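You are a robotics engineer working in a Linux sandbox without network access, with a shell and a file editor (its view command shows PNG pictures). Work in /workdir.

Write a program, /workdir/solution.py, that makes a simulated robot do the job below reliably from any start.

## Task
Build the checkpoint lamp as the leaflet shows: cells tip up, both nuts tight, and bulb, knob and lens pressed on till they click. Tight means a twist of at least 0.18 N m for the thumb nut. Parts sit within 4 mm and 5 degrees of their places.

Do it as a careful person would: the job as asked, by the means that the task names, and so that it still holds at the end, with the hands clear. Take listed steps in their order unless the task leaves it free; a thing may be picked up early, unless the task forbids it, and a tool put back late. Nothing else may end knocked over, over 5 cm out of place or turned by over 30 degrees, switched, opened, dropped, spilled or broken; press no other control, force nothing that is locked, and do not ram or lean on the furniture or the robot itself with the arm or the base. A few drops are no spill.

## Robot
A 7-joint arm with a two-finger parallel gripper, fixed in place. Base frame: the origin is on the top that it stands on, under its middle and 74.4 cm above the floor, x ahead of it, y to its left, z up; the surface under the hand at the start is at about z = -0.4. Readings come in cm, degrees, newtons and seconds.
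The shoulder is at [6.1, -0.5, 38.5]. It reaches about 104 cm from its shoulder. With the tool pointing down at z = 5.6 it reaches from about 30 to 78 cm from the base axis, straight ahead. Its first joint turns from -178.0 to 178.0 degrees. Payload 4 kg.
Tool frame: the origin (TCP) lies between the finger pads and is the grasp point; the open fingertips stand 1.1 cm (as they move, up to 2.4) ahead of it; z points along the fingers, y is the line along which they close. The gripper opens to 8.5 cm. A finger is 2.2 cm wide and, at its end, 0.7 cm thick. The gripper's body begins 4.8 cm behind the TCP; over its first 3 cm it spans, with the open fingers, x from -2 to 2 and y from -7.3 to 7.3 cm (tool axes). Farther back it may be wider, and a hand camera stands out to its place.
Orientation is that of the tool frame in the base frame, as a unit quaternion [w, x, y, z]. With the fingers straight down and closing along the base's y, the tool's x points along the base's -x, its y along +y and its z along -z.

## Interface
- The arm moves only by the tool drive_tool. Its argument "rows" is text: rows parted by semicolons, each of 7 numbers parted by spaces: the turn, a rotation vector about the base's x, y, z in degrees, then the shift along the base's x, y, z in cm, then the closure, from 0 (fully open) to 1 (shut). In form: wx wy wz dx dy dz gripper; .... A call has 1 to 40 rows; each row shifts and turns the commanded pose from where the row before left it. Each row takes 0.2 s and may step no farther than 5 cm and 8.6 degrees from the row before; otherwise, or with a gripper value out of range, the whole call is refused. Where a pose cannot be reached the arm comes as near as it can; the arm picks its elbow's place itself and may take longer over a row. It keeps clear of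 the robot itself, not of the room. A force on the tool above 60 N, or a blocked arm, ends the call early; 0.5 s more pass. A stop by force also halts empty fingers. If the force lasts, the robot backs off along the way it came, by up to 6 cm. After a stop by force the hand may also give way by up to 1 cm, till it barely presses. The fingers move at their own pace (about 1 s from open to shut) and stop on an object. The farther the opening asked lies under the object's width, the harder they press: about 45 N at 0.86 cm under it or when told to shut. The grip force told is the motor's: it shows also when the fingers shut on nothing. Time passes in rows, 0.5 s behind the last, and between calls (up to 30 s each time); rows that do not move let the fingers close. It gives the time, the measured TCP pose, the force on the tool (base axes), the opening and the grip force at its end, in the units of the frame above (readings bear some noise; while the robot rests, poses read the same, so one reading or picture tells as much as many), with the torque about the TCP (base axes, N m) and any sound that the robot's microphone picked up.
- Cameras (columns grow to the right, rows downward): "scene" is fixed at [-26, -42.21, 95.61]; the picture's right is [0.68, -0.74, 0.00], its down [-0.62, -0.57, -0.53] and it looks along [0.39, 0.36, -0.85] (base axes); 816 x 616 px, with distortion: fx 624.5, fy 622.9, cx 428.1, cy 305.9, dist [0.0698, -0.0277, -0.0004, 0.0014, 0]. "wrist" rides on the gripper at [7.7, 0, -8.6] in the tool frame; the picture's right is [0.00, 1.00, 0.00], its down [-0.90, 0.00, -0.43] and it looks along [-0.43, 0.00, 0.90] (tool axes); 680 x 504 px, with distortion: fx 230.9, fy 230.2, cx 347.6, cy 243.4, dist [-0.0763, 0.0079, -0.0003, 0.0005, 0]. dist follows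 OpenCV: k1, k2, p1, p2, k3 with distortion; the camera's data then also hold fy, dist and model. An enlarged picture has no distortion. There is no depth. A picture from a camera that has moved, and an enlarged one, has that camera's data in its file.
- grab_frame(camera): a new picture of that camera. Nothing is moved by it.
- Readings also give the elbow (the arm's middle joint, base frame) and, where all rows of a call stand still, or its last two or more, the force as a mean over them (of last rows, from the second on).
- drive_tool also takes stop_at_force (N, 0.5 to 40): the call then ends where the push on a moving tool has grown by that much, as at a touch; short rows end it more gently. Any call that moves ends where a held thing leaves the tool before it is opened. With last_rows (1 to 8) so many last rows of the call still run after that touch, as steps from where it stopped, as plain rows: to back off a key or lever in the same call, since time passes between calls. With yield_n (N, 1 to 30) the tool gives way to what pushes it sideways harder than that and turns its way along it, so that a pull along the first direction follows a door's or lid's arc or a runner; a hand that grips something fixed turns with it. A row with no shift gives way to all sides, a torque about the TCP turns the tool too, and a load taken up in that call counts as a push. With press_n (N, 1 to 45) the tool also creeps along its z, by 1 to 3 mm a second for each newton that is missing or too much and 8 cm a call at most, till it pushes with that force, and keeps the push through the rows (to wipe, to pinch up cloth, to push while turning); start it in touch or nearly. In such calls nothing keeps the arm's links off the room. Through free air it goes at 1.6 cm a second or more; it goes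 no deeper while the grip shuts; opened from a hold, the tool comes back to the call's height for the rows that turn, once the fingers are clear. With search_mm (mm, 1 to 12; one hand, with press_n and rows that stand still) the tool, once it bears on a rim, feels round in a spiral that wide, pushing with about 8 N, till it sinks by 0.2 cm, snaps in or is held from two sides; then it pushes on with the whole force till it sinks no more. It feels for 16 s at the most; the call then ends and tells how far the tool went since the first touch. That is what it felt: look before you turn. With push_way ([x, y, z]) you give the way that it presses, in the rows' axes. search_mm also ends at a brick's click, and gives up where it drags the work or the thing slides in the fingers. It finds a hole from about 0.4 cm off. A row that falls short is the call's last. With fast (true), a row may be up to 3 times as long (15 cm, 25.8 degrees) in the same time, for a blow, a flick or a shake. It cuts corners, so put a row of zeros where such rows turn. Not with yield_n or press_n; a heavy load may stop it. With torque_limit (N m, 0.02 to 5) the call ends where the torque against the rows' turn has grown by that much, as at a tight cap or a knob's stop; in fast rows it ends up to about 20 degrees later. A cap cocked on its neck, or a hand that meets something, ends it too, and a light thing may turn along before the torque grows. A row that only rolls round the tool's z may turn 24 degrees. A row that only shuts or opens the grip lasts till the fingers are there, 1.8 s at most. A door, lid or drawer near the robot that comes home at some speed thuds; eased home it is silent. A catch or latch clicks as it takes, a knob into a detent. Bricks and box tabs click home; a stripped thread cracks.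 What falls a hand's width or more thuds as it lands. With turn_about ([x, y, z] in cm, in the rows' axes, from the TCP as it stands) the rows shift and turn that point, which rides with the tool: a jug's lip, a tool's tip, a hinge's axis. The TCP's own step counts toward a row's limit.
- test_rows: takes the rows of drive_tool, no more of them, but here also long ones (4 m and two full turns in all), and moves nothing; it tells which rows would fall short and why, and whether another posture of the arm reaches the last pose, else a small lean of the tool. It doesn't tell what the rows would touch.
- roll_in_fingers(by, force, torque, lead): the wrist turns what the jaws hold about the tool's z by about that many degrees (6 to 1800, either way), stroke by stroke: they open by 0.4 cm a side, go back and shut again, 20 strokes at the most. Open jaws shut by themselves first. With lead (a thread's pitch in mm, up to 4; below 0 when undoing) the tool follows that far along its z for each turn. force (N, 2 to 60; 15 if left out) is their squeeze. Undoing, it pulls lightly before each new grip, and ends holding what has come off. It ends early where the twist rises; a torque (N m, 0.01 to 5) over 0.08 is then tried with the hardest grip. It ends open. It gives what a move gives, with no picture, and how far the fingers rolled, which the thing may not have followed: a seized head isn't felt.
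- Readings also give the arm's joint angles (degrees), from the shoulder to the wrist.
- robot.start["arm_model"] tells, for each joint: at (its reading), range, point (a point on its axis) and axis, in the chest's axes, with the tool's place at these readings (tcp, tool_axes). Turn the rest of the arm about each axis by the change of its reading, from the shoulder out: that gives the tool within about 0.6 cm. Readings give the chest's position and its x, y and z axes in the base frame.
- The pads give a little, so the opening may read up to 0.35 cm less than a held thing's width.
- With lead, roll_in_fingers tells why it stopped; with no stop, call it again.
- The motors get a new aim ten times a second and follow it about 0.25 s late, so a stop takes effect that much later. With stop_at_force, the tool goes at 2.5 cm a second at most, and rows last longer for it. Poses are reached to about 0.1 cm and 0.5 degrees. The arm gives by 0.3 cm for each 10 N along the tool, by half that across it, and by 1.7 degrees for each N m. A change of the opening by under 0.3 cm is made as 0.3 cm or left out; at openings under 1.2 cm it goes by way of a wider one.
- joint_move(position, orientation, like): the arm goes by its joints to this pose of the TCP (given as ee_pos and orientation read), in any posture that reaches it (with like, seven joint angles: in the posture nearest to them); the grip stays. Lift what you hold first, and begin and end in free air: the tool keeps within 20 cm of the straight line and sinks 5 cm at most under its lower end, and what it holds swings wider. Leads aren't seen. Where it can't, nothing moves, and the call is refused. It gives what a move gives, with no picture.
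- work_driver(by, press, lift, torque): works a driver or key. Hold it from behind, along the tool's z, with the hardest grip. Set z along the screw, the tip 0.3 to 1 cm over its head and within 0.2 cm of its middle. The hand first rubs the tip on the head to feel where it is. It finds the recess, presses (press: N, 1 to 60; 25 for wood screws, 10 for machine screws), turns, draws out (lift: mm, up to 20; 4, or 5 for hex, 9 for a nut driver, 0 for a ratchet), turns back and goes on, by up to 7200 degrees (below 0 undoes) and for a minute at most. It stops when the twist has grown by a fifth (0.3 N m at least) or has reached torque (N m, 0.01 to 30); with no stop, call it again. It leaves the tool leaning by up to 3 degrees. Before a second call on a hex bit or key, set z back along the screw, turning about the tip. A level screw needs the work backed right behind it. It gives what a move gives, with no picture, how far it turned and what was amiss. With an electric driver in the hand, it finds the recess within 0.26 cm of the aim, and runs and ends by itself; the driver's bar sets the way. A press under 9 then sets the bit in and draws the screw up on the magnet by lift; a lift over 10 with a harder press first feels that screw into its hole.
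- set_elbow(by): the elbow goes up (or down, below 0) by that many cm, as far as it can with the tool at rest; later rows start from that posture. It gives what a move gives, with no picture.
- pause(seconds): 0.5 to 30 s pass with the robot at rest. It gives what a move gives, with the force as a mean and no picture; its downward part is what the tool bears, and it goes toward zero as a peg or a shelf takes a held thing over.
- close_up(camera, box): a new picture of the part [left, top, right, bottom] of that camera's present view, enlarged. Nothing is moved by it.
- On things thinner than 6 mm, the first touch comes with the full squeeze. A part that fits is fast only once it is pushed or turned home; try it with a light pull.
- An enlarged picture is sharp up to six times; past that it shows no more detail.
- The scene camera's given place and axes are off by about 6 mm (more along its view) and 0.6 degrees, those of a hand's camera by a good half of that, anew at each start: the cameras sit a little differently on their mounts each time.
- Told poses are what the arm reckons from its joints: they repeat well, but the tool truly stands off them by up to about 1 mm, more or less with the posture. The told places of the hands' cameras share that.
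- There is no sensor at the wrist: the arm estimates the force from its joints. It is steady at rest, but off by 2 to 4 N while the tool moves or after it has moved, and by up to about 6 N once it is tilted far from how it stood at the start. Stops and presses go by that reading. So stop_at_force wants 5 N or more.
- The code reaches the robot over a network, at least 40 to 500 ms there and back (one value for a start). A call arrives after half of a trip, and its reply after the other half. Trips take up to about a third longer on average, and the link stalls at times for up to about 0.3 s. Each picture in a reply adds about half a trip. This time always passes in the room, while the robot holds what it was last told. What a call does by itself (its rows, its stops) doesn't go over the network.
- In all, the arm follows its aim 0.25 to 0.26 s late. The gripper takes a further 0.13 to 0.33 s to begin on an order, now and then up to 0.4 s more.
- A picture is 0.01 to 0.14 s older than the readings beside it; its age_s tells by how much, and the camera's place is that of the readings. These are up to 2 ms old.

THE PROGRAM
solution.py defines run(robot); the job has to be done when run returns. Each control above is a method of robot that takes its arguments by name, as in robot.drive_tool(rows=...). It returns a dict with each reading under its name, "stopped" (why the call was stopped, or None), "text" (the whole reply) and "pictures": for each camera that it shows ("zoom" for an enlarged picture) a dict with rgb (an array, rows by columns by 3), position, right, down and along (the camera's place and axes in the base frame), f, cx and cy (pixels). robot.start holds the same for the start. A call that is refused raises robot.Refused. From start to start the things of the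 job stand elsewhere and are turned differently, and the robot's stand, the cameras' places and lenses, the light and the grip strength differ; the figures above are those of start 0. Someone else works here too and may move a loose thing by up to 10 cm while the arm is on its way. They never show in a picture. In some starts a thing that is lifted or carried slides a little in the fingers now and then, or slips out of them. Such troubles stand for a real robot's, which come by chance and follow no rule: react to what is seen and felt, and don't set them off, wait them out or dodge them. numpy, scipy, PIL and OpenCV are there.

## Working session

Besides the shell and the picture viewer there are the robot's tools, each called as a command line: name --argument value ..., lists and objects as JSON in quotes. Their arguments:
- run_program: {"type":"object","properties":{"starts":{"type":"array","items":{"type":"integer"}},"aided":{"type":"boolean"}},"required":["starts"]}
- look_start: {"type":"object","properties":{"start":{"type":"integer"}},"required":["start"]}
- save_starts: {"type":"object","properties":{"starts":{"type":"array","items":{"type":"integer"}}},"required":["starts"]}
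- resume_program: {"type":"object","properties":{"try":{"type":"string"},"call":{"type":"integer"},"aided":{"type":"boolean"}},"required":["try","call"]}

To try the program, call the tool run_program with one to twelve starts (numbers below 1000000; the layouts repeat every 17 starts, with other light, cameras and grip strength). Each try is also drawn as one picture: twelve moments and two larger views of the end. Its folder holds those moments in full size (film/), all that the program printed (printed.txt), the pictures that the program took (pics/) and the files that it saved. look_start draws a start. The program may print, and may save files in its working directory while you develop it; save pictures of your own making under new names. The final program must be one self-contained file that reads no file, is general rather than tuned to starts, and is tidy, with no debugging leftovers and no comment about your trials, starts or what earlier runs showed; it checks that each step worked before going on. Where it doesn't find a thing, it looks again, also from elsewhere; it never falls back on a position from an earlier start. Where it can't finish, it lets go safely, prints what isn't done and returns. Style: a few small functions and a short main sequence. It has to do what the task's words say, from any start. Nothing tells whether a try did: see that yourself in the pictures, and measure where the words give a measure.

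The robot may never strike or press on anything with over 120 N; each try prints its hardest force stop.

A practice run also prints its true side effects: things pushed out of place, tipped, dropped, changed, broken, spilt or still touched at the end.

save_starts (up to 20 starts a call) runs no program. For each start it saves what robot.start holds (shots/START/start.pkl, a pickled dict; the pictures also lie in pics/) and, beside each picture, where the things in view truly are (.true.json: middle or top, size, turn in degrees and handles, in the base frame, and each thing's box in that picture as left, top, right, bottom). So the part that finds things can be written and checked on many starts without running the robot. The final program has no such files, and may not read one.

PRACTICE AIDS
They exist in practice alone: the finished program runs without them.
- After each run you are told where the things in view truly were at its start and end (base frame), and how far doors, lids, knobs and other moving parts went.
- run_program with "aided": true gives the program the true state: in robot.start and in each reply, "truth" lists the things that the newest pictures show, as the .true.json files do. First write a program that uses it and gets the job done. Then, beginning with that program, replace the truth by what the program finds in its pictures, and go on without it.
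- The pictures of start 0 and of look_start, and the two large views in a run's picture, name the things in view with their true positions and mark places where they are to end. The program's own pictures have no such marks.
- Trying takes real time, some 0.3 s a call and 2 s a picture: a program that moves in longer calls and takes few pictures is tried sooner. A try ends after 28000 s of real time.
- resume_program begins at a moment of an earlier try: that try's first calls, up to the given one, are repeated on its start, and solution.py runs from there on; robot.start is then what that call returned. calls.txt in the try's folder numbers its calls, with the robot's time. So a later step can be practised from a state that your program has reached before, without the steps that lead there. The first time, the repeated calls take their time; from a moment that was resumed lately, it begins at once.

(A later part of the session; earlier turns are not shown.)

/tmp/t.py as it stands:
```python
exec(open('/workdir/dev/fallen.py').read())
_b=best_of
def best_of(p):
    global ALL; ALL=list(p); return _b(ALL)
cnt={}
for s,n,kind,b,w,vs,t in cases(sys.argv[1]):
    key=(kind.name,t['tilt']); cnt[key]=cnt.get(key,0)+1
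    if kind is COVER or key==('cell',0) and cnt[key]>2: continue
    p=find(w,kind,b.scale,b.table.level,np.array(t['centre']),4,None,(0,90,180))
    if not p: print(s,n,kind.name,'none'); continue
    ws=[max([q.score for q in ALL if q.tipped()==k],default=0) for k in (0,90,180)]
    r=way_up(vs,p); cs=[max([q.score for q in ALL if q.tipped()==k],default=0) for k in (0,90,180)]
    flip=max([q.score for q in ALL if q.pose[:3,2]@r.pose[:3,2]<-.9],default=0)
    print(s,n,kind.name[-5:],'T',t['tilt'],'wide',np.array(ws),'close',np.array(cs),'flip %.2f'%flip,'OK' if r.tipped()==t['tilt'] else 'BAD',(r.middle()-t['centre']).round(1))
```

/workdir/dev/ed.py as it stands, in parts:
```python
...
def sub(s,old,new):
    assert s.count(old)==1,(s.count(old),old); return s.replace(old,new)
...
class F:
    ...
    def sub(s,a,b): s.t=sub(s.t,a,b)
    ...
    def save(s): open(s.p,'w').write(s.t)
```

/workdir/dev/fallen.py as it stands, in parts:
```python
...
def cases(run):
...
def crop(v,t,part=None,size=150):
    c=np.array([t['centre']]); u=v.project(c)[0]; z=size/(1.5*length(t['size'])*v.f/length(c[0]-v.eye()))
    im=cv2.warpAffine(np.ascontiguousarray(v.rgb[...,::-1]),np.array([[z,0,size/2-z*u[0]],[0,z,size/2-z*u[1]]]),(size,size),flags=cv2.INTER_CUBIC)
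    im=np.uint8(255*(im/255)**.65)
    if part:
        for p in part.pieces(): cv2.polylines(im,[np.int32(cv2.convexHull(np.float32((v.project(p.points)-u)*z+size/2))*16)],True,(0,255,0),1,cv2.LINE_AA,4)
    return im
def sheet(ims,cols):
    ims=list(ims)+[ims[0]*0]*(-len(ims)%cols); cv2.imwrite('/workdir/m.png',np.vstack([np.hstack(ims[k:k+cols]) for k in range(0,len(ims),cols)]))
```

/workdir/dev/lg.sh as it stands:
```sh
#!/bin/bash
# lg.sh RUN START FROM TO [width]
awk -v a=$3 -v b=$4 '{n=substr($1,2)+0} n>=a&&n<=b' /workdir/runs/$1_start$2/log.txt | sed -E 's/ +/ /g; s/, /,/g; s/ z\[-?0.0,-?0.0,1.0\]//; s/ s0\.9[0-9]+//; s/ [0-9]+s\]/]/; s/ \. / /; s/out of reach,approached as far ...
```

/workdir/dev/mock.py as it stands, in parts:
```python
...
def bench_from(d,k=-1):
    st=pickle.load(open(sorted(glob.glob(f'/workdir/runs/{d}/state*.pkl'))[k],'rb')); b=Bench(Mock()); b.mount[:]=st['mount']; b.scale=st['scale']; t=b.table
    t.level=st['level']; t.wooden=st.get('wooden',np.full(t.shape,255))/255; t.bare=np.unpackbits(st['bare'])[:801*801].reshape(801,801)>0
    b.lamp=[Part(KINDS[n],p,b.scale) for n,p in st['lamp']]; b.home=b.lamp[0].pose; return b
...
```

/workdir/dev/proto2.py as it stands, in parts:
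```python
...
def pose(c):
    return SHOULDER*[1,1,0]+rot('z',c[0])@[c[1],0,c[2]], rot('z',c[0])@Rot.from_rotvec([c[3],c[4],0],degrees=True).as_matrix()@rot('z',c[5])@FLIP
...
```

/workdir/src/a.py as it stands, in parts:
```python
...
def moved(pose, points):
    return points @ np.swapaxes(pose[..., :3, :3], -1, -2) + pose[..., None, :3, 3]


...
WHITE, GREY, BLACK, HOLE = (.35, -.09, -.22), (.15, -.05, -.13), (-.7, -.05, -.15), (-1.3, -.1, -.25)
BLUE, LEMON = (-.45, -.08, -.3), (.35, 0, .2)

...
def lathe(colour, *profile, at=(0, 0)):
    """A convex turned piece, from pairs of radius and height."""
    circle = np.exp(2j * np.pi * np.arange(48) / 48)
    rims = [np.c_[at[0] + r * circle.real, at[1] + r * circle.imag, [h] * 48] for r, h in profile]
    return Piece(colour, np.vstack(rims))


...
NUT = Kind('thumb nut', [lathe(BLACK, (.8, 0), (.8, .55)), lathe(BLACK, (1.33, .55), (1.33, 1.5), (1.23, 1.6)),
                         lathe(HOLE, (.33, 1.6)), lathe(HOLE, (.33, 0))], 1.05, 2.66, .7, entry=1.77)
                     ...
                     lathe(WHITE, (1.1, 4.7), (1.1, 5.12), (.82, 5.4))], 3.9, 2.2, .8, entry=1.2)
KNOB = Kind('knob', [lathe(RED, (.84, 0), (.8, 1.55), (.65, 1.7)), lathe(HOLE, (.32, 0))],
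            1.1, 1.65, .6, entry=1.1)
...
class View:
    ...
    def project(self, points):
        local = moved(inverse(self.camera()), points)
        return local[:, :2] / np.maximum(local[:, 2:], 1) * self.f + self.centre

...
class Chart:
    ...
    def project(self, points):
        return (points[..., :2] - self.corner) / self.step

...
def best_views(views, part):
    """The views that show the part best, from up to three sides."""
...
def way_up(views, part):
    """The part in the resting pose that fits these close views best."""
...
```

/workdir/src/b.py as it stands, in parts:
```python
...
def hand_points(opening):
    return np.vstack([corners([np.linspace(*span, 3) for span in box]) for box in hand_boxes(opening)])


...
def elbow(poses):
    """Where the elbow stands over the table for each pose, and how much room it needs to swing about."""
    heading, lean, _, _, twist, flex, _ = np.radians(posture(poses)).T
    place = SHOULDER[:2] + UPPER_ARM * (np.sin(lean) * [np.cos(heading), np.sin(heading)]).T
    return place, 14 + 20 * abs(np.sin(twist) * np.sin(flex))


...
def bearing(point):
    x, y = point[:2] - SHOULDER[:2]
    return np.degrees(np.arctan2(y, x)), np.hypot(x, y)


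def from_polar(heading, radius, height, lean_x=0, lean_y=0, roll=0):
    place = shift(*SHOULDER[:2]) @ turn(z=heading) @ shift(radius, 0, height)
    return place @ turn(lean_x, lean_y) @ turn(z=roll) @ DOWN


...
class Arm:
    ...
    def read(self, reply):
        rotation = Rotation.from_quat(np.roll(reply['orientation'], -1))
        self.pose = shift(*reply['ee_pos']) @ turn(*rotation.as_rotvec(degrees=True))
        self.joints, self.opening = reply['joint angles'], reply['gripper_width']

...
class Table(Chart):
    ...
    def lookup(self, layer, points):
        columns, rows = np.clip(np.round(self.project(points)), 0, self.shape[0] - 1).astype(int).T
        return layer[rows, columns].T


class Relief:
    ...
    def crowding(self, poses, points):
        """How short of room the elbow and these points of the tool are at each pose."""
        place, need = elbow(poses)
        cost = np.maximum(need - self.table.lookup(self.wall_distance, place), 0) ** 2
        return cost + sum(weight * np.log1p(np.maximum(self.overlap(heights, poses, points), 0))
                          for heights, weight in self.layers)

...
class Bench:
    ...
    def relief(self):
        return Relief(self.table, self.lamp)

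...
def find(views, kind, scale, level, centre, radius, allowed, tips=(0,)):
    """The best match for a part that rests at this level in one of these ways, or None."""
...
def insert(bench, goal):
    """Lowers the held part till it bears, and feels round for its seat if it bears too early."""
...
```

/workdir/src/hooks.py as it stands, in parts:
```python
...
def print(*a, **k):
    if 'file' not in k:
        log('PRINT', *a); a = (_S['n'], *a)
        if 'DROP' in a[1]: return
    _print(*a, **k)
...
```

View /workdir/start0/pics/000_scene.png

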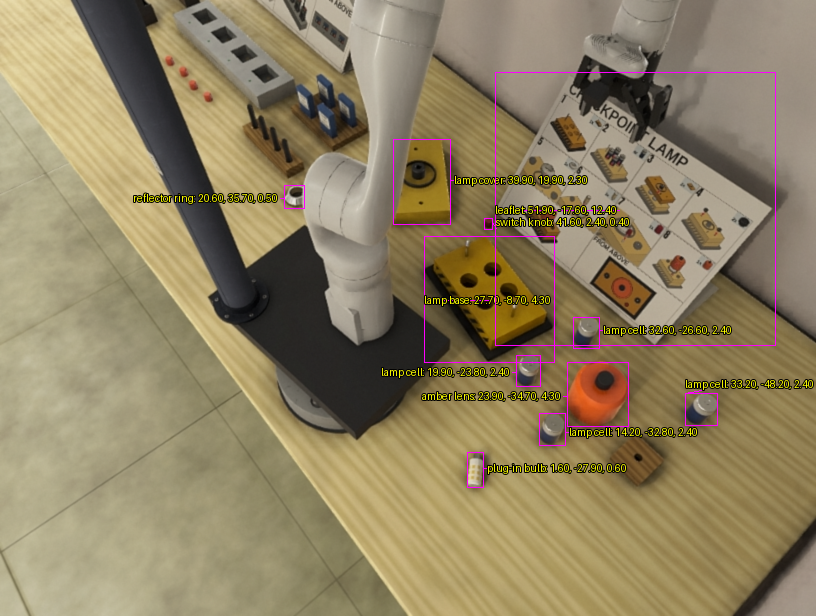

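```bash
cd /workdir && mkdir -p old/v5 && cp src/*.py old/v5/ && cp /tmp/t.py dev/tips.py && time python3 dev/tips.py 020
```

```text
103 80 cell T 0 wide [0.56 0.09 0.22] close [0.49 0.11 0.15] flip 0.15 OK [-0.1 -0.  -0. ]
103 116 cell T 0 wide [0.57 0.1  0.2 ] close [0.48 0.09 0.13] flip 0.13 OK [-0.  -0.  -0.1]
103 321 b nut T 0 wide [0.64 0.31 0.44] close [0.67 0.38 0.51] flip 0.51 OK [-0. -0.  0.]
103 358 b nut T 0 wide [0.59 0.25 0.43] close [0.63 0.36 0.47] flip 0.47 OK [-0. -0.  0.]
103 401 b nut T 0 wide [0.62 0.29 0.46] close [0.61 0.37 0.47] flip 0.47 OK [-0. -0. -0.]
103 433 b nut T 0 wide [0.6  0.3  0.42] close [0.63 0.36 0.48] flip 0.48 OK [0. 0. 0.]
103 502  ring T 0 wide [0.49 0.12 0.  ] close [0.56 0.07 0.12] flip 0.12 OK [-0.   0.   0.4]
103 792 knob T 90 wide [0.45 0.54 0.22] close [0.3  0.62 0.2 ] flip 0.50 OK [-0.1 -0.1 -0. ]
103 831 knob T 0 wide [0.56 0.38 0.17] close [0.63 0.39 0.42] flip 0.42 OK [-0.   0.1 -0.1]
103 899 lens T 0 wide [0.54 0.16 0.15] close [0.5  0.16 0.09] flip 0.09 OK [-0. -0. -0.]
106 635 b nut T 0 wide [0.63 0.32 0.49] close [0.63 0.39 0.5 ] flip 0.50 OK [ 0.  -0.1 -0. ]
106 682 b nut T 0 wide [0.6  0.25 0.45] close [0.66 0.36 0.48] flip 0.48 OK [ 0.  0. -0.]
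106 709 b nut T 0 wide [0.64 0.27 0.49] close [0.64 0.38 0.51] flip 0.51 OK [ 0.  0. -0.]
106 779  ring T 0 wide [0.41 0.08 0.  ] close [0.5  0.07 0.13] flip 0.13 OK [0.  0.  0.4]
106 809  ring T 0 wide [0.28 0.1  0.  ] close [0.36 0.06 0.02] flip 0.02 OK [ 0.  -0.   0.4]
106 957 bulb T 90 wide [0.1  0.5  0.11] close [0.03 0.27 0.03] flip 0.18 OK [-0.1  0.1 -0. ]
106 1284 knob T 90 wide [0.39 0.64 0.2 ] close [0.33 0.6  0.25] flip 0.47 OK [ 0.  -0.1  0. ]
106 1447 knob T 180 wide [0.5  0.36 0.41] close [0.51 0.33 0.43] flip 0.43 BAD [ 0.1 -0.   0.3]
106 1485 knob T 90 wide [0.4  0.59 0.19] close [0.37 0.61 0.28] flip 0.43 OK [ 0.1 -0.  -0. ]
106 1546 knob none
106 1676 lens T 0 wide [0.59 0.2  0.18] close [0.41 0.17 0.1 ] flip 0.10 OK [-0.  -0.  -0.2]
108 159 cell T 90 wide [0.09 0.42 0.19] close [0.09 0.41 0.05] flip 0.28 OK [ 0.  -0.1 -0. ]
116 161 cell T 90 wide [0.15 0.45 0.18] close [0.08 0.38 0.03] flip 0.20 OK [-0.  -0.1 -0.2]
116 306 b nut T 0 wide [0.58 0.21 0.42] close [0.62 0.24 0.39] flip 0.39 OK [ 0.1 -0.1 -0.2]
116 355 b nut T 0 wide [0.56 0.18 0.43] close [0.66 0.26 0.39] flip 0.39 OK [ 0.1 -0.1 -0.2]
116 478 b nut T 90 wide [0.22 0.33 0.18] close [0. 0. 0.] flip 0.00 BAD [ 0.1 -0.  -0.5]
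116 996  ring T 0 wide [0.43 0.06 0.  ] close [0.49 0.04 0.19] flip 0.19 OK [0.1 0.  0.3]
116 1122 bulb T 90 wide [0.15 0.56 0.13] close [0.03 0.32 0.05] flip 0.22 OK [-0.1  0.  -0.2]
116 1412 knob T 0 wide [0.49 0.4  0.18] close [0.75 0.45 0.46] flip 0.46 OK [ 0.  -0.1 -0.2]
116 1640 lens T 0 wide [0.56 0.14 0.14] close [0.32 0.12 0.12] flip 0.12 OK [ 0.1 -0.1 -0.2]
117 296 b nut T 0 wide [0.66 0.33 0.42] close [0.7  0.29 0.45] flip 0.45 OK [0. 0. 0.]
117 344 b nut T 0 wide [0.55 0.28 0.39] close [0.64 0.26 0.38] flip 0.38 OK [0.1 0.  0. ]
117 374 b nut T 0 wide [0.61 0.26 0.41] close [0.64 0.26 0.37] flip 0.37 OK [0. 0. 0.]
117 441  ring T 0 wide [0.47 0.14 0.  ] close [0.57 0.06 0.15] flip 0.15 OK [0.1 0.1 0.4]
117 537 bulb T 90 wide [0.12 0.4  0.1 ] close [0.04 0.32 0.04] flip 0.20 OK [-0.   0.1  0. ]
117 883 knob T 90 wide [0.46 0.62 0.18] close [0.31 0.68 0.21] flip 0.51 OK [ 0. -0.  0.]
117 1112 knob T 90 wide [0.46 0.63 0.2 ] close [0.34 0.72 0.22] flip 0.51 OK [ 0.1  0.  -0. ]
117 1291 lens T 0 wide [0.6  0.16 0.15] close [0.39 0.14 0.09] flip 0.09 OK [ 0.   0.  -0.1]
118 96 cell T 90 wide [0.14 0.51 0.14] close [0.07 0.48 0.03] flip 0.24 OK [0.1 0.  0. ]
real	1m18.428s
user	1m16.450s
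sys	0m0.426s
```

```bash
cd /workdir && cat > /tmp/k.py <<'E'
exec(open('/workdir/dev/fallen.py').read())
_b=best_of
def best_of(p):
    global ALL; ALL=list(p); return _b(ALL)
ims=[]
for s,n,kind,b,w,vs,t in cases('020'):
    if not (kind is KNOB or kind is NUT and t['tilt']): continue
    p=find(w,kind,b.scale,b.table.level,np.array(t['centre']),4,None,(0,90,180))
    if not p: print(s,n,t); continue
    fw=max([q.score for q in ALL if q.pose[:3,2]@p.pose[:3,2]<-.9],default=0)
    r=way_up(vs,p)
    print(s,n,kind.name,t['tilt'],t['yaw'],'wide',p.pose[:3,2],'%.2f flip %.2f'%(p.score,fw),'close',r.pose[:3,2])
    ims+=[crop(v,t) for v in (best_views(w,p)*2)[:2]]+[crop(v,t) for v in vs]+[crop(v,t,r) for v in vs]
sheet(ims,6)
E
python3 /tmp/k.py
```

```text
103 792 knob 90 -58.0 wide [0.87 0.5  0.  ] 0.54 flip 0.49 close [0.85 0.52 0.  ]
103 831 knob 0 -14.0 wide [0. 0. 1.] 0.56 flip 0.17 close [0. 0. 1.]
106 1284 knob 90 -151.0 wide [-0.48  0.88  0.  ] 0.64 flip 0.59 close [-0.49  0.87  0.  ]
106 1447 knob 180 -121.0 wide [0. 0. 1.] 0.50 flip 0.41 close [0. 0. 1.]
106 1485 knob 90 -105.0 wide [ 0.97 -0.25  0.  ] 0.59 flip 0.59 close [-0.97  0.24  0.  ]
106 1546 {'name': 'switch knob', 'centre': [11.5, 21.2, 0.1], 'size': [1.6, 1.6, 1.7], 'yaw': -3.0, 'tilt': 90, 'foot_top_z': [-1.0, 1.2]}
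116 478 thumb nut 90 109.0 wide [0.93 0.37 0.  ] 0.33 flip 0.20 close [0. 0. 1.]
116 1412 knob 0 -4.0 wide [0. 0. 1.] 0.49 flip 0.18 close [0. 0. 1.]
117 883 knob 90 104.0 wide [0.98 0.21 0.  ] 0.62 flip 0.61 close [0.97 0.25 0.  ]
117 1112 knob 90 104.0 wide [0.97 0.25 0.  ] 0.63 flip 0.62 close [0.97 0.24 0.  ]
```

View /workdir/m.png

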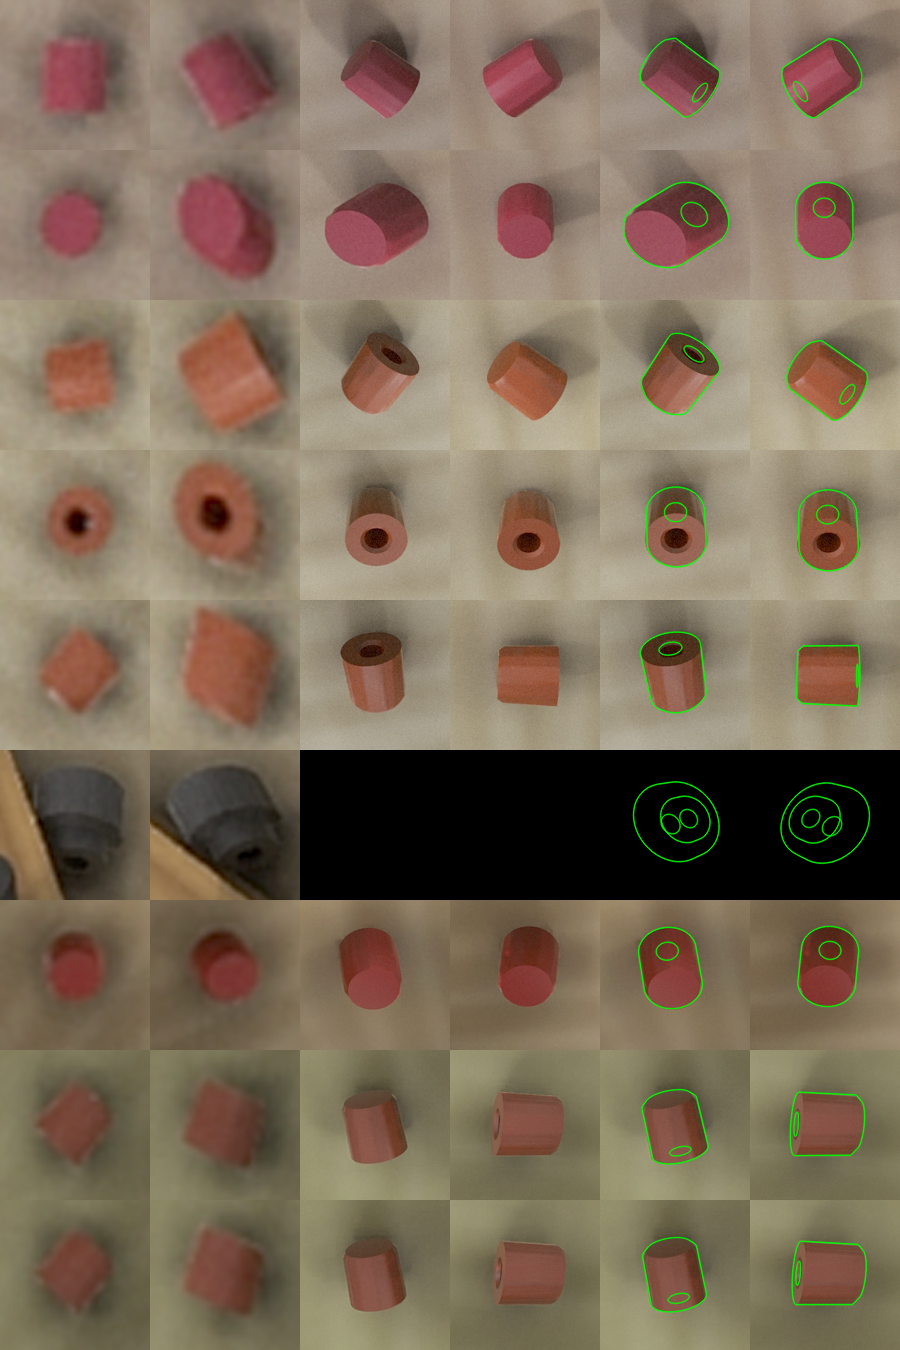

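```bash
cd /workdir && python3 - <<'E'
import sys; sys.path.insert(0,'/workdir/dev'); from ed import *
a=F('a')
a.sub("BLUE, LEMON = (-.45, -.08, -.3), (.35, 0, .2)","BLUE, LEMON, MAROON = (-.45, -.08, -.3), (.35, 0, .2), (-1.4, .55, -.1)")
a.sub("lathe(HOLE, (.32, 0))],","lathe(MAROON, (.32, 0))],")
a.save()
E
cat dev/ed.py; sed -i 's/if kind is COVER or key==(.cell.,0) and cnt\[key\]>2: continue/if kind is not KNOB: continue/' /tmp/t.py; python3 /tmp/t.py 020
```

```text
import re
def sub(s,old,new):
    assert s.count(old)==1,(s.count(old),old); return s.replace(old,new)
def func(s,name,new):
    new=new.strip('\n'); lines=s.split('\n')
    idx=[k for k,l in enumerate(lines) if re.match(rf'\s*(def|class) {name}[(:]',l)]; assert len(idx)==1,(name,idx)
    k=idx[0]; ind=len(lines[k])-len(lines[k].lstrip()); e=k+1
    while e<len(lines) and (not lines[e].strip() or len(lines[e])-len(lines[e].lstrip())>ind): e+=1
    if new:
        while not lines[e-1].strip(): e-=1
    return '\n'.join(lines[:k]+(new.split('\n') if new else [])+lines[e:])
class F:
    def __init__(s,p): s.p='/workdir/src/'+p+'.py'; s.t=open(s.p).read()
    def sub(s,a,b): s.t=sub(s.t,a,b)
    def func(s,n,b): s.t=func(s.t,n,b)
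    def save(s): open(s.p,'w').write(s.t)
103 792 knob T 90 wide [0.45 0.55 0.29] close [0.3  0.62 0.25] flip 0.52 OK [-0.1 -0.1 -0. ]
103 831 knob T 0 wide [0.56 0.38 0.24] close [0.63 0.41 0.49] flip 0.49 OK [-0.   0.1 -0.1]
106 1284 knob T 90 wide [0.39 0.64 0.26] close [0.33 0.63 0.31] flip 0.49 OK [ 0.  -0.1  0. ]
106 1447 knob T 180 wide [0.5  0.36 0.58] close [0.51 0.34 0.55] flip 0.51 OK [ 0.1 -0.   0. ]
106 1485 knob T 90 wide [0.4  0.6  0.25] close [0.37 0.64 0.33] flip 0.43 OK [ 0.1 -0.  -0. ]
106 1546 knob none
116 1412 knob T 0 wide [0.49 0.4  0.24] close [0.75 0.45 0.54] flip 0.54 OK [ 0.  -0.1 -0.2]
117 883 knob T 90 wide [0.46 0.63 0.24] close [0.31 0.69 0.26] flip 0.52 OK [ 0. -0.  0.]
117 1112 knob T 90 wide [0.46 0.62 0.27] close [0.34 0.73 0.27] flip 0.52 OK [ 0.1  0.  -0. ]
```

```bash
cd /workdir && for s in 103 105 106 108 112 116 117 118; do echo "== $s"; grep -E "PRINT|Error|end real" runs/020_start$s/log.txt | cut -c1-110 | sed 's/PRINT//' | tr '\n' '|' | sed -E 's/ [0-9]+s\]/]/g'; echo; done
```

```text
== 103
[60]  cell: DROP|[127]  cell: DROP|[190]  cover: it is no longer where it was seen|[214]  cover: DROP|[300]  thumb nut: DROP|[412]  thumb nut: DROP|[482]  reflector ring: DROP|[545]  bulb: the hand met something beside it|[574]  bulb: the hand met something beside it|[603]  bulb: the hand met something beside it|[633]  bulb: the hand met something beside it|[664]  bulb: the hand met something beside it|[693]  bulb: the hand met something beside it|[722]  bulb: the hand met something beside it|[751]  bulb: the hand met something beside it|[751]  GAVE UP bulb|[771]  knob: DROP|[880]  lens: DROP|[925]  The lamp is built.|[925] end real 2244 cpu 436|
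== 105
[63]  cell: DROP|[133]  cell: DROP|[194]  cover: it is no longer where it was seen|[220]  cover: DROP|[288]  thumb nut: DROP|TypeError: 'NoneType' object is not subscriptable|[351]  tolist()} {to_polar(x.put).round().tolist()}>"|TypeError: 'NoneType' object is not subscriptable|[351] end real 945 cpu 185|
== 106
[61]  cell: DROP|[129]  cell: DROP|[195]  cover: DROP|[239]  cover: it is nowhere to be seen|[296]  cover: it is nowhere to be seen|[357]  cover: it is nowhere to be seen|[404]  cover: it is nowhere to be seen|[460]  cover: it is nowhere to be seen|[524]  cover: it is nowhere to be seen|[614]  thumb nut: DROP|[691]  thumb nut: DROP|[759]  reflector ring: DROP|[791]  reflector ring: it slipped out of the fingers|[844]  reflector ring: it is nowhere to be seen|[933]  bulb: DROP|[977]  bulb: it is nowhere to be seen|[1012]  bulb: it is nowhere to be seen|[1057]  bulb: it is nowhere to be seen|[1105]  bulb: it is nowhere to be seen|[1151]  bulb: it is nowhere to be seen|[1199]  bulb: it is nowhere to be seen|[1245]  bulb: it is nowhere to be seen|[1245]  GAVE UP bulb|[1264]  knob: DROP|[1315]  knob: it does not click|[1379]  knob: it does not click|[1423]  knob: it slipped out of the fingers|[1516]  knob: it does not click|[1522]  knob: it slipped out of the fingers|[1606]  knob: the arm did not get there|[1635]  knob: the arm did not get there|[1635]  GAVE UP knob|[1655]  lens: DROP|[1689]  lens: it is nowhere to be seen|[1750]  lens: it is nowhere to be seen|[1799]  lens: it is nowhere to be seen|[1852]  lens: it is nowhere to be seen|[1905]  lens: it is nowhere to be seen|[1962]  lens: it is nowhere to be seen|[2017]  lens: it is nowhere to be seen|[2017]  GAVE UP lens|[2020]  Not done: lens|[2020] end real 7050 cpu 2740|
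== 108
[60]  cell: DROP|[138]  cell: DROP|[210]  cover: DROP|[274]  thumb nut: DROP|TypeError: 'NoneType' object is not subscriptable|[312]  tolist()} {to_polar(x.put).round().tolist()}>"|TypeError: 'NoneType' object is not subscriptable|[312] end real 824 cpu 178|
== 112
[61]  cell: DROP|[133]  cell: DROP|[190]  cover: it slipped out of the fingers|[274]  thumb nut: DROP|TypeError: 'NoneType' object is not subscriptable|[342]  tolist()} {to_polar(x.put).round().tolist()}>"|TypeError: 'NoneType' object is not subscriptable|[342] end real 873 cpu 169|
== 116
[73]  cell: DROP|[141]  cell: DROP|[224]  cover: DROP|[286]  thumb nut: DROP|[427]  thumb nut: it is nowhere to be seen|[458]  thumb nut: DROP|[547]  thumb nut: it is nowhere to be seen|[635]  thumb nut: it is nowhere to be seen|[731]  thumb nut: it is nowhere to be seen|[818]  thumb nut: it is nowhere to be seen|[871]  thumb nut: it is nowhere to be seen|[957]  thumb nut: it is nowhere to be seen|[957]  GAVE UP thumb nut|[976]  reflector ring: DROP|[1033]  reflector ring: it is nowhere to be seen|[1097]  bulb: DROP|[1138]  bulb: the arm did not get there|[1177]  bulb: the arm did not get there|[1216]  bulb: the arm did not get there|[1255]  bulb: the arm did not get there|[1294]  bulb: the arm did not get there|[1333]  bulb: the arm did not get there|[1372]  bulb: the arm did not get there|[1372]  GAVE UP bulb|[1391]  knob: DROP|[1418]  knob: the arm did not get there|[1449]  knob: the arm did not get there|[1479]  knob: the arm did not get there|[1510]  knob: the arm did not get there|[1542]  knob: the arm did not get there|[1572]  knob: the arm did not get there|[1604]  knob: the arm did not get there|[1604]  GAVE UP knob|[1622]  lens: DROP|[1655]  lens: the arm did not get there|[1701]  lens: it is nowhere to be seen|[1734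]  lens: it is nowhere to be seen|[1767]  lens: it is nowhere to be seen|[1800]  lens: it is nowhere to be seen|[1839]  lens: it is nowhere to be seen|[1872]  lens: it is nowhere to be seen|[1872]  GAVE UP lens|[1875]  Not done: lens|[1875] end real 7023 cpu 3160|
== 117
[61]  cell: DROP|[135]  cell: it slipped out of the fingers|[207]  cover: DROP|[269]  thumb nut: DROP|[353]  thumb nut: DROP|[421]  reflector ring: DROP|[515]  bulb: DROP|[569]  bulb: it is nowhere to be seen|[614]  bulb: it is nowhere to be seen|[660]  bulb: it is nowhere to be seen|[705]  bulb: it is nowhere to be seen|[751]  bulb: it is nowhere to be seen|[796]  bulb: it is nowhere to be seen|[842]  bulb: it is nowhere to be seen|[842]  GAVE UP bulb|[862]  knob: DROP|[911]  knob: it does not click|[969]  knob: it does not click|[1026]  knob: it does not click|[1083]  knob: it does not click|[1141]  knob: it does not click|[1198]  knob: it does not click|[1255]  knob: it does not click|[1255]  GAVE UP knob|[1272]  lens: DROP|[1322]  lens: it is nowhere to be seen|[1367]  The lamp is built.|[1367] end real 4867 cpu 1510|
== 118
[77]  cell: DROP|[100]  cell: the arm did not get there|[125]  cell: the arm did not get there|[151]  cell: the arm did not get there|[177]  cell: the arm did not get there|[253]  cell: DROP|[277]  cell: the arm did not get there|[345]  cover: DROP|[406]  thumb nut: DROP|TypeError: 'NoneType' object is not subscriptable|[427]  tolist()} {to_polar(x.put).round().tolist()}>"|TypeError: 'NoneType' object is not subscriptable|[427] end real 1151 cpu 248|
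```

```bash
cd /workdir && dev/lg.sh 020 117 883 935 190 | grep -v "fit <" | head -70
```

```text
[883] find_loose knob -> <knob [32.05 39.33 0.57] z[0.968,0.251,0.0] yaw14.5 sc0.69>
[883] locate knob -> <knob [32.05 39.33 0.57] z[0.968,0.251,0.0] yaw14.5 sc0.69>
[883] LOCATED knob tipped 90 score 0.69 true switch knob tilt 90 off [-0. 0.01 -0.07]
[883] find_loose lens -> <lens [47.31 53.77 -0.21] yaw0.0 sc0.11>
[883] cheapest -> <plan 18.8 [55.0,49.0,3.0,26.0,30.0,-41.0] [31.0,45.0,9.0,24.0,-44.0,29.0]>
[883] cheapest -> <plan 20.6 [55.0,48.0,3.0,16.0,19.0,-41.0] [18.0,35.0,1.0,44.0,-48.0,42.0]>
[884] drive 1 [29.65,34.04,11.08] F [0.6,-0.1,0.8] Tz 0.07 w 2.3 q [54,41,-1,113,1,26,50] 
[885] drive 2 [29.72,34.05,15.29] F [0.6,-1.6,0.9] Tz -0.07 w 2.3 q [55,36,0,112,0,33,51] 
[886] joint [36.25,38.44,18.26] F [0.0,-0.6,-0.2] Tz 0.09 w 2.3 q [52,39,0,95,0,46,8] 
[887] joint [43.41,42.27,21.21] F [0.3,-0.6,-0.4] Tz 0.02 w 2.3 q [48,45,0,76,0,59,-34] 
[888] joint [33.8,39.76,15.3] F [-0.7,-0.8,-0.8] Tz -0.07 w 2.3 q [44,66,0,57,-18,94,-24] 
[889] drive 11 stop_a=10 [33.81,39.8,5.0] F [0.7,0.0,-0.2] Tz -0.16 w 2.3 q [44,76,0,54,-18,87,-22] 
[890] measure knob score 0.48
[891] drive 4 stop_a=6 [33.78,39.72,4.24] F [-1.3,-0.6,0.3] Tz -0.15 w 2.3 q [43,77,0,53,-18,87,-22] 
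[892] drive 8 stop_a=6 [33.74,39.77,2.75] F [-0.1,-1.9,-0.2] Tz -0.12 w 2.3 q [44,78,0,54,-19,85,-22] 
[893] drive 2 stop_a=6 [33.74,39.73,2.36] F [0.3,-0.6,-0.2] Tz 0.06 w 2.3 q [43,78,0,53,-19,85,-21] 
[894] drive 1 [33.75,39.74,2.39] F [0.4,-0.3,0.0] Tz 0.07 w 1.51 q [43,78,0,53,-19,85,-21] 
[894] pick -> 
[895] drive 5 [33.75,39.69,15.96] F [-0.1,-0.3,-1.4] Tz -0.06 w 1.51 q [43,65,-1,57,-18,94,-25] 
[896] joint [43.45,42.05,22.02] F [0.3,-0.4,-0.2] Tz -0.12 w 1.51 q [48,44,1,76,-1,60,-34] 
[897] joint [41.42,31.66,23.12] F [0.9,-0.3,0.5] Tz 0.15 w 1.51 q [41,33,0,96,0,51,-1] 
[898] joint [38.14,22.72,24.3] F [1.4,-1.4,0.1] Tz 0.05 w 1.51 q [34,24,-2,110,1,46,32] 
[899] TRUE switch knob off [0.03 0.12 0.05] tool [ 0.12 -0.02 -0.05] tilt 50 yaw 121.0 0.642] yaw67.6 sc0.83>
[899] sight_lamp -> 
[899] aim -> [44.94 23. 9.28][24.2,-43.9,28.8]
[900] joint [41.53,14.32,19.65] F [1.5,-1.1,1.7] Tz 0.19 w 1.51 q [19,23,-1,127,-6,18,45] 
[901] joint [44.92,22.97,14.01] F [3.0,-2.1,2.0] Tz 0.51 w 1.51 q [4,51,-2,139,47,-56,12] 
[902] drive 2 stop_a=10 [44.97,22.97,12.36] F [2.9,-1.1,0.3] Tz 0.53 w 1.51 q [4,55,-2,138,47,-57,14] 
[903] drive 5 stop_a=6 [44.9,23.03,11.49] F [2.6,-2.0,1.5] Tz 0.58 w 1.51 q [4,56,-2,138,45,-59,15] 
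[904] drive 3 stop_a=6 [44.97,23.04,11.03] F [1.3,-1.6,1.2] Tz 0.41 w 1.51 q [4,58,-2,138,46,-59,16] 
[905] drive 3 stop_a=6 [44.91,22.98,10.67] F [1.4,-0.8,1.7] Tz 0.39 w 1.51 q [4,58,-1,138,46,-60,16] 
[906] drive 11 stop_a=6 [44.93,22.97,9.99] F [2.6,-1.4,2.0] Tz 0.54 w 1.51 q [4,59,-1,138,44,-60,17] STOP 6: TOUCH
[907] drive 8 stop_a=6 [44.94,22.98,9.99] F [2.8,-1.3,2.4] Tz 0.5 w 1.51 q [4,59,-1,138,44,-60,17] STOP 3: TOUCH
[907] insert -> 
[908] drive 10 press_=20 [44.95,22.97,9.96] F [0.1,-5.2,19.7] Tz 0.48 w 1.51 q [4,60,-1,138,44,-61,18] 
[909] drive 10 press_=32 [44.94,22.95,9.95] F [-2.4,-7.7,32.0] Tz 0.49 w 1.51 q [4,60,-1,138,45,-62,18] 
[910] drive 10 press_=45 [44.9,22.93,9.94] F [-5.2,-10.3,45.0] Tz 0.5 w 1.51 q [3,61,-2,138,45,-63,19] 
[911] drive 10 press_=45 [44.91,22.93,9.94] F [-5.1,-10.1,44.9] Tz 0.47 w 1.51 q [3,61,-2,138,45,-63,19] 
[911] PRINT knob: it does not click
[912] drive 3 [44.94,23.0,14.03] F [3.4,-2.0,1.3] Tz 0.48 w 1.51 q [3,51,-3,139,46,-55,13] 
[913] joint [41.41,14.07,21.69] F [1.1,-2.4,0.5] Tz 0.15 w 1.51 q [19,20,-1,126,-5,23,44] 
[914] joint [43.62,26.42,21.83] F [0.9,-1.4,-0.3] Tz -0.11 w 1.51 q [35,30,1,106,-2,39,4] 
[915] joint [43.41,42.06,21.91] F [1.0,-1.7,0.5] Tz 0.29 w 1.51 q [48,44,0,77,0,59,-34] 
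[916] joint [33.74,39.7,15.96] F [0.0,-0.6,-0.3] Tz -0.16 w 1.51 q [43,65,-1,58,-18,93,-25] 
[917] drive 12 stop_a=10 [33.72,39.73,4.44] F [-0.9,-0.3,1.7] Tz -0.13 w 1.51 q [43,76,-1,55,-18,85,-22] 
[918] drive 18 stop_a=6 [33.74,39.73,2.34] F [-0.7,-1.0,0.5] Tz 0.13 w 1.51 q [43,79,-1,53,-18,85,-22] STOP 14: TOUCH
[919] drive 8 stop_a=6 [33.75,39.76,2.33] F [-0.5,-0.9,0.1] Tz 0.1 w 1.51 q [43,79,-1,52,-18,85,-22] STOP 3: TOUCH
[920] drive 1 [33.75,39.76,2.34] F [0.1,-1.0,-0.9] Tz 0.08 w 2.3 q [43,78,-1,53,-18,84,-22] 
[921] drive 5 [33.75,39.67,15.27] F [-0.2,-0.2,-0.7] Tz -0.11 w 2.3 q [42,65,-2,58,-17,92,-25] 
[922] joint [43.38,42.12,21.3] F [1.1,-0.2,-0.1] Tz -0.08 w 2.3 q [48,44,0,77,0,59,-34] 
[923] joint [29.18,33.18,29.97] F [1.1,-0.1,-0.1] Tz -0.24 w 2.3 q [53,14,-2,112,0,44,0] 
[926] joint [37.07,25.18,24.1] F [0.7,-0.7,0.0] Tz 0.07 w 2.3 q [39,24,0,109,0,47,0] 
[927] sight_lamp -> 
[927] recover -> 
[927] ==== install knob real 3412 cpu 1191
[927] find_loose knob -> <knob [32.21 39.46 0.57] z[0.978,0.211,0.0] yaw12.2 sc0.60>
[928] joint [34.47,21.86,30.01] F [1.6,-0.2,-0.9] Tz 0.03 w 2.3 q [37,10,0,118,0,45,1] 
[931] joint [28.44,33.03,29.98] F [0.7,-0.8,-0.3] Tz 0.0 w 2.3 q [54,14,-2,113,0,44,0] 
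[933] find_loose knob -> <knob [32.26 39.4 0.57] z[0.971,0.239,0.0] yaw13.8 sc0.64>
[934] drive 1 [28.48,32.98,29.99] F [0.4,-0.8,-0.2] Tz 0.02 w 8.53 q [54,14,-2,113,0,44,0] 
[935] joint [36.1,38.31,13.79] F [0.7,-0.2,1.0] Tz 0.1 w 8.53 q [52,43,0,97,-1,39,-46] 
```

```bash
cd /workdir && dev/lg.sh 020 116 1122 1140 190 | grep -v "fit <" | head -30;  dev/lg.sh 020 116 1412 1419 190 | grep -v "fit <" | head -30
```

```text
[1122] find_loose bulb -> <bulb [ 9.75 -70.17 0.6 ] z[-0.28,0.96,0.0] yaw106.3 sc0.23>
[1122] find_loose bulb -> <bulb [ -7.75 -41.54 0.6 ] z[0.137,0.991,0.0] yaw82.1 sc0.06>
[1122] unseen_spot -> [ 0.7 -39.61 0. ]
[1123] drive 2 [11.99,-69.94,13.72] F [1.1,-1.1,0.8] Tz 0.01 w 8.53 q [-85,71,0,34,0,76,48] 
[1124] joint [4.79,-50.85,21.92] F [1.2,-1.2,3.1] Tz 0.1 w 8.53 q [-90,36,2,92,-2,49,26] 
[1125] joint [1.73,-31.61,30.04] F [1.4,-1.3,1.6] Tz 0.13 w 8.53 q [-99,6,-1,122,0,47,0] 
[1127] find_loose bulb -> <bulb [ -6.75 -42.03 4.7 ] z[0.0,0.0,-1.0] yaw180.0 sc0.07>
[1127] unseen_spot -> [-23.3 -63.61 0. ]
[1128] joint [-7.05,-44.65,29.99] F [1.5,-1.3,2.4] Tz -0.05 w 8.53 q [-104,20,3,105,-1,43,1] 
[1129] joint [-19.99,-56.32,29.95] F [2.0,-1.7,0.5] Tz -0.05 w 8.53 q [-114,34,2,83,-1,43,1] 
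[1131] find_loose bulb -> <bulb [ -6.75 -42.03 4.7 ] z[0.0,0.0,-1.0] yaw180.0 sc0.07>
[1131] unseen_spot -> [ 40.7 -71.61 0. ]
[1132] joint [-1.27,-57.89,29.94] F [1.7,0.3,1.9] Tz 0.04 w 8.53 q [-98,30,-1,91,1,39,-1] 
[1133] joint [17.05,-60.01,29.97] F [3.1,-1.3,1.7] Tz 0.08 w 8.53 q [-79,33,1,85,-1,42,1] 
[1134] joint [33.1,-61.75,29.76] F [-28.7,4.1,-0.9] Tz -1.19 w 8.53 q [-69,39,-1,76,-4,42,2] 
[1135] joint [33.13,-61.67,29.77] F [-29.3,5.2,-1.0] Tz -1.04 w 8.53 q [-69,39,-1,75,-4,42,2] 
[1136] drive 3 stop_a=10 [33.27,-61.46,29.83] F [2.8,-2.0,1.8] Tz 0.09 w 8.53 q [-69,39,-2,75,-5,43,2] STOP 2: TOUCH
[1137] drive 3 stop_a=10 [32.87,-61.47,29.81] F [1.8,0.3,1.3] Tz 0.08 w 8.53 q [-68,39,-1,74,-4,44,1] STOP 2: TOUCH
[1138] drive 3 stop_a=10 [32.81,-61.45,29.84] F [0.6,0.7,1.1] Tz 0.02 w 8.53 q [-68,39,-1,74,-4,44,2] STOP 2: TOUCH
[1138] locate FAILED the arm did not get there
[1138] PRINT bulb: the arm did not get there
[1139] drive 1 [32.7,-61.48,29.86] F [-1.6,1.2,1.7] Tz 0.03 w 8.53 q [-68,39,-1,74,-3,44,2] 
[1140] joint [32.01,-61.23,30.43] F [3.3,-1.5,1.1] Tz -0.01 w 8.53 q [-66,39,1,72,-2,48,1] 
[1412] find_loose knob -> <knob [ 5.48 -19.31 0.35] z[-0.575,0.818,0.0] yaw125.1 sc0.35>
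[1412] locate knob -> <knob [ 5.48 -19.31 0.35] z[-0.575,0.818,0.0] yaw125.1 sc0.35>
[1412] LOCATED knob tipped 90 score 0.35 true switch knob tilt 0 off [-0.17 0.3 -0.05]
[1412] find_loose lens -> <lens [ 3.74 -39.02 -0.46] yaw0.0 sc0.49>
[1412] cheapest -> <plan 142.7 [-94.0,18.0,2.0,16.0,-19.0,40.0] [-50.0,30.0,9.0,-64.0,10.0,81.0]>
[1412] cheapest -> <plan 143.9 [-94.0,18.0,2.0,16.0,-19.0,-140.0] [-18.0,35.0,1.0,-44.0,-48.0,-42.0]>
[1413] drive 1 [8.04,-24.2,10.96] F [0.3,-1.1,1.9] Tz 0.15 w 2.35 q [-86,34,0,145,15,1,27] 
[1414] drive 2 [8.05,-24.18,15.19] F [2.2,-0.8,1.2] Tz 0.0 w 2.35 q [-90,25,-7,143,14,13,28] 
[1415] joint [-1.4,-24.23,17.19] F [2.3,-0.6,3.7] Tz -0.04 w 2.35 q [-109,20,-1,142,-1,16,59] 
[1416] joint [-9.22,-21.48,18.87] F [2.8,-2.0,1.4] Tz 0.1 w 2.35 q [-128,17,-1,140,-1,20,73] 
[1417] joint [-5.13,-26.05,15.11] F [2.5,-1.7,1.6] Tz 0.2 w 2.35 q [-138,31,3,144,-84,27,168] 
[1418] drive 17 stop_a=10 [-4.63,-25.61,14.63] F [1.6,-1.2,2.4] Tz 0.04 w 2.35 q [-162,36,-28,145,-90,9,174] OOR: row 2 (row 2: joint 4,7 at its end (1 is at the shoulder); short by 1.1 cm a
[1418] pick FAILED the arm did not get there
[1418] PRINT knob: the arm did not get there
[1419] drive 1 [-4.63,-25.62,14.62] F [1.6,-1.2,2.4] Tz 0.05 w 3.16 q [-161,36,-28,145,-90,9,174] 
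```

```bash
cd /workdir && ls runs/020_start116 | grep -E "map|state" | tr '\n' ' '; ls runs/020_start116/film; cat > /tmp/m.py <<'E'
exec(open('/workdir/dev/mock.py').read())
d='020_start116'; fs=sorted(glob.glob(f'/workdir/runs/{d}/state*.pkl')); k=[i for i,f in enumerate(fs) if int(f[-8:-4])>1138][0]
ims=[]
for kk in (k-1,k):
    b=bench_from(d,kk); r=b.relief()
    im = np.uint8(np.clip(np.dstack([r.layers[3][0] * 4, b.table.wooden*150, ~b.table.bare * 160]), 0, 255))
    p=from_polar(*bearing(np.array([33.1,-61.7])),30,0,-20,0); pts=moved(p,hand_points(8.5))
    for u in b.table.project(pts): cv2.circle(im,np.int32(u),1,(255,255,255),-1)
    cv2.circle(im,np.int32(b.table.project(elbow(p[None])[0])[0]),28,(0,255,255),1)
    print(r.crowding(p[None],hand_points(8.5)), b.table.lookup(r.wall_distance,pts).min())
    ims.append(im.transpose(1, 0, 2)[::-1, ::-1][150:620])
cv2.imwrite('/workdir/m.png',np.vstack(ims))
E
python3 /tmp/m.py; ls shots | tr '\n' ' '
```

```text
map0057_cell.png map0079_cell.png map0118_cell.png map0149_cell.png map0208_cover.png map0230_cover.png map0268_nut.png map0294_nut.png map0340_nut.png map0434_nut.png map0465_nut.png map0554_nut.png map0641_nut.png map0738_nut.png map0824_nut.png map0878_nut.png map0957_ring.png map0983_ring.png map1041_ring.png map1079_bulb.png map1105_bulb.png map1148_bulb.png map1187_bulb.png map1226_bulb.png map1265_bulb.png map1304_bulb.png map1343_bulb.png map1372_knob.png map1398_knob.png map1427_knob.png map1458_knob.png map1487_knob.png map1520_knob.png map1550_knob.png map1581_knob.png map1604_lens.png map1628_lens.png map1665_lens.png map1709_lens.png map1741_lens.png map1774_lens.png map1807_lens.png map1846_lens.png state0057.pkl state0079.pkl state0118.pkl state0149.pkl state0208.pkl state0230.pkl state0268.pkl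 state0294.pkl state0340.pkl state0434.pkl state0465.pkl state0554.pkl state0641.pkl state0738.pkl state0824.pkl state0878.pkl state0957.pkl state0983.pkl state1041.pkl state1079.pkl state1105.pkl state1148.pkl state1187.pkl state1226.pkl state1265.pkl state1304.pkl state1343.pkl state1372.pkl state1398.pkl state1427.pkl state1458.pkl state1487.pkl state1520.pkl state1550.pkl state1581.pkl state1604.pkl state1628.pkl state1665.pkl state1709.pkl state1741.pkl state1774.pkl state1807.pkl state1846.pkl 00_0s.png
01_83s.png
02_232s.png
03_484s.png
04_975s.png
05_1366s.png
06_2115s.png
07_2960s.png
08_3650s.png
09_4284s.png
10_5308s.png
11_6010s.png
[8.31] 24.352531
[8.31] 0.0
0 1 10 1003 11 12 13 14 15 16 17 18 19 2 20 2013 21 22 23 3 30 31 34 37 4 47 5 50014 54 6 7 71 777777 8 9 
```

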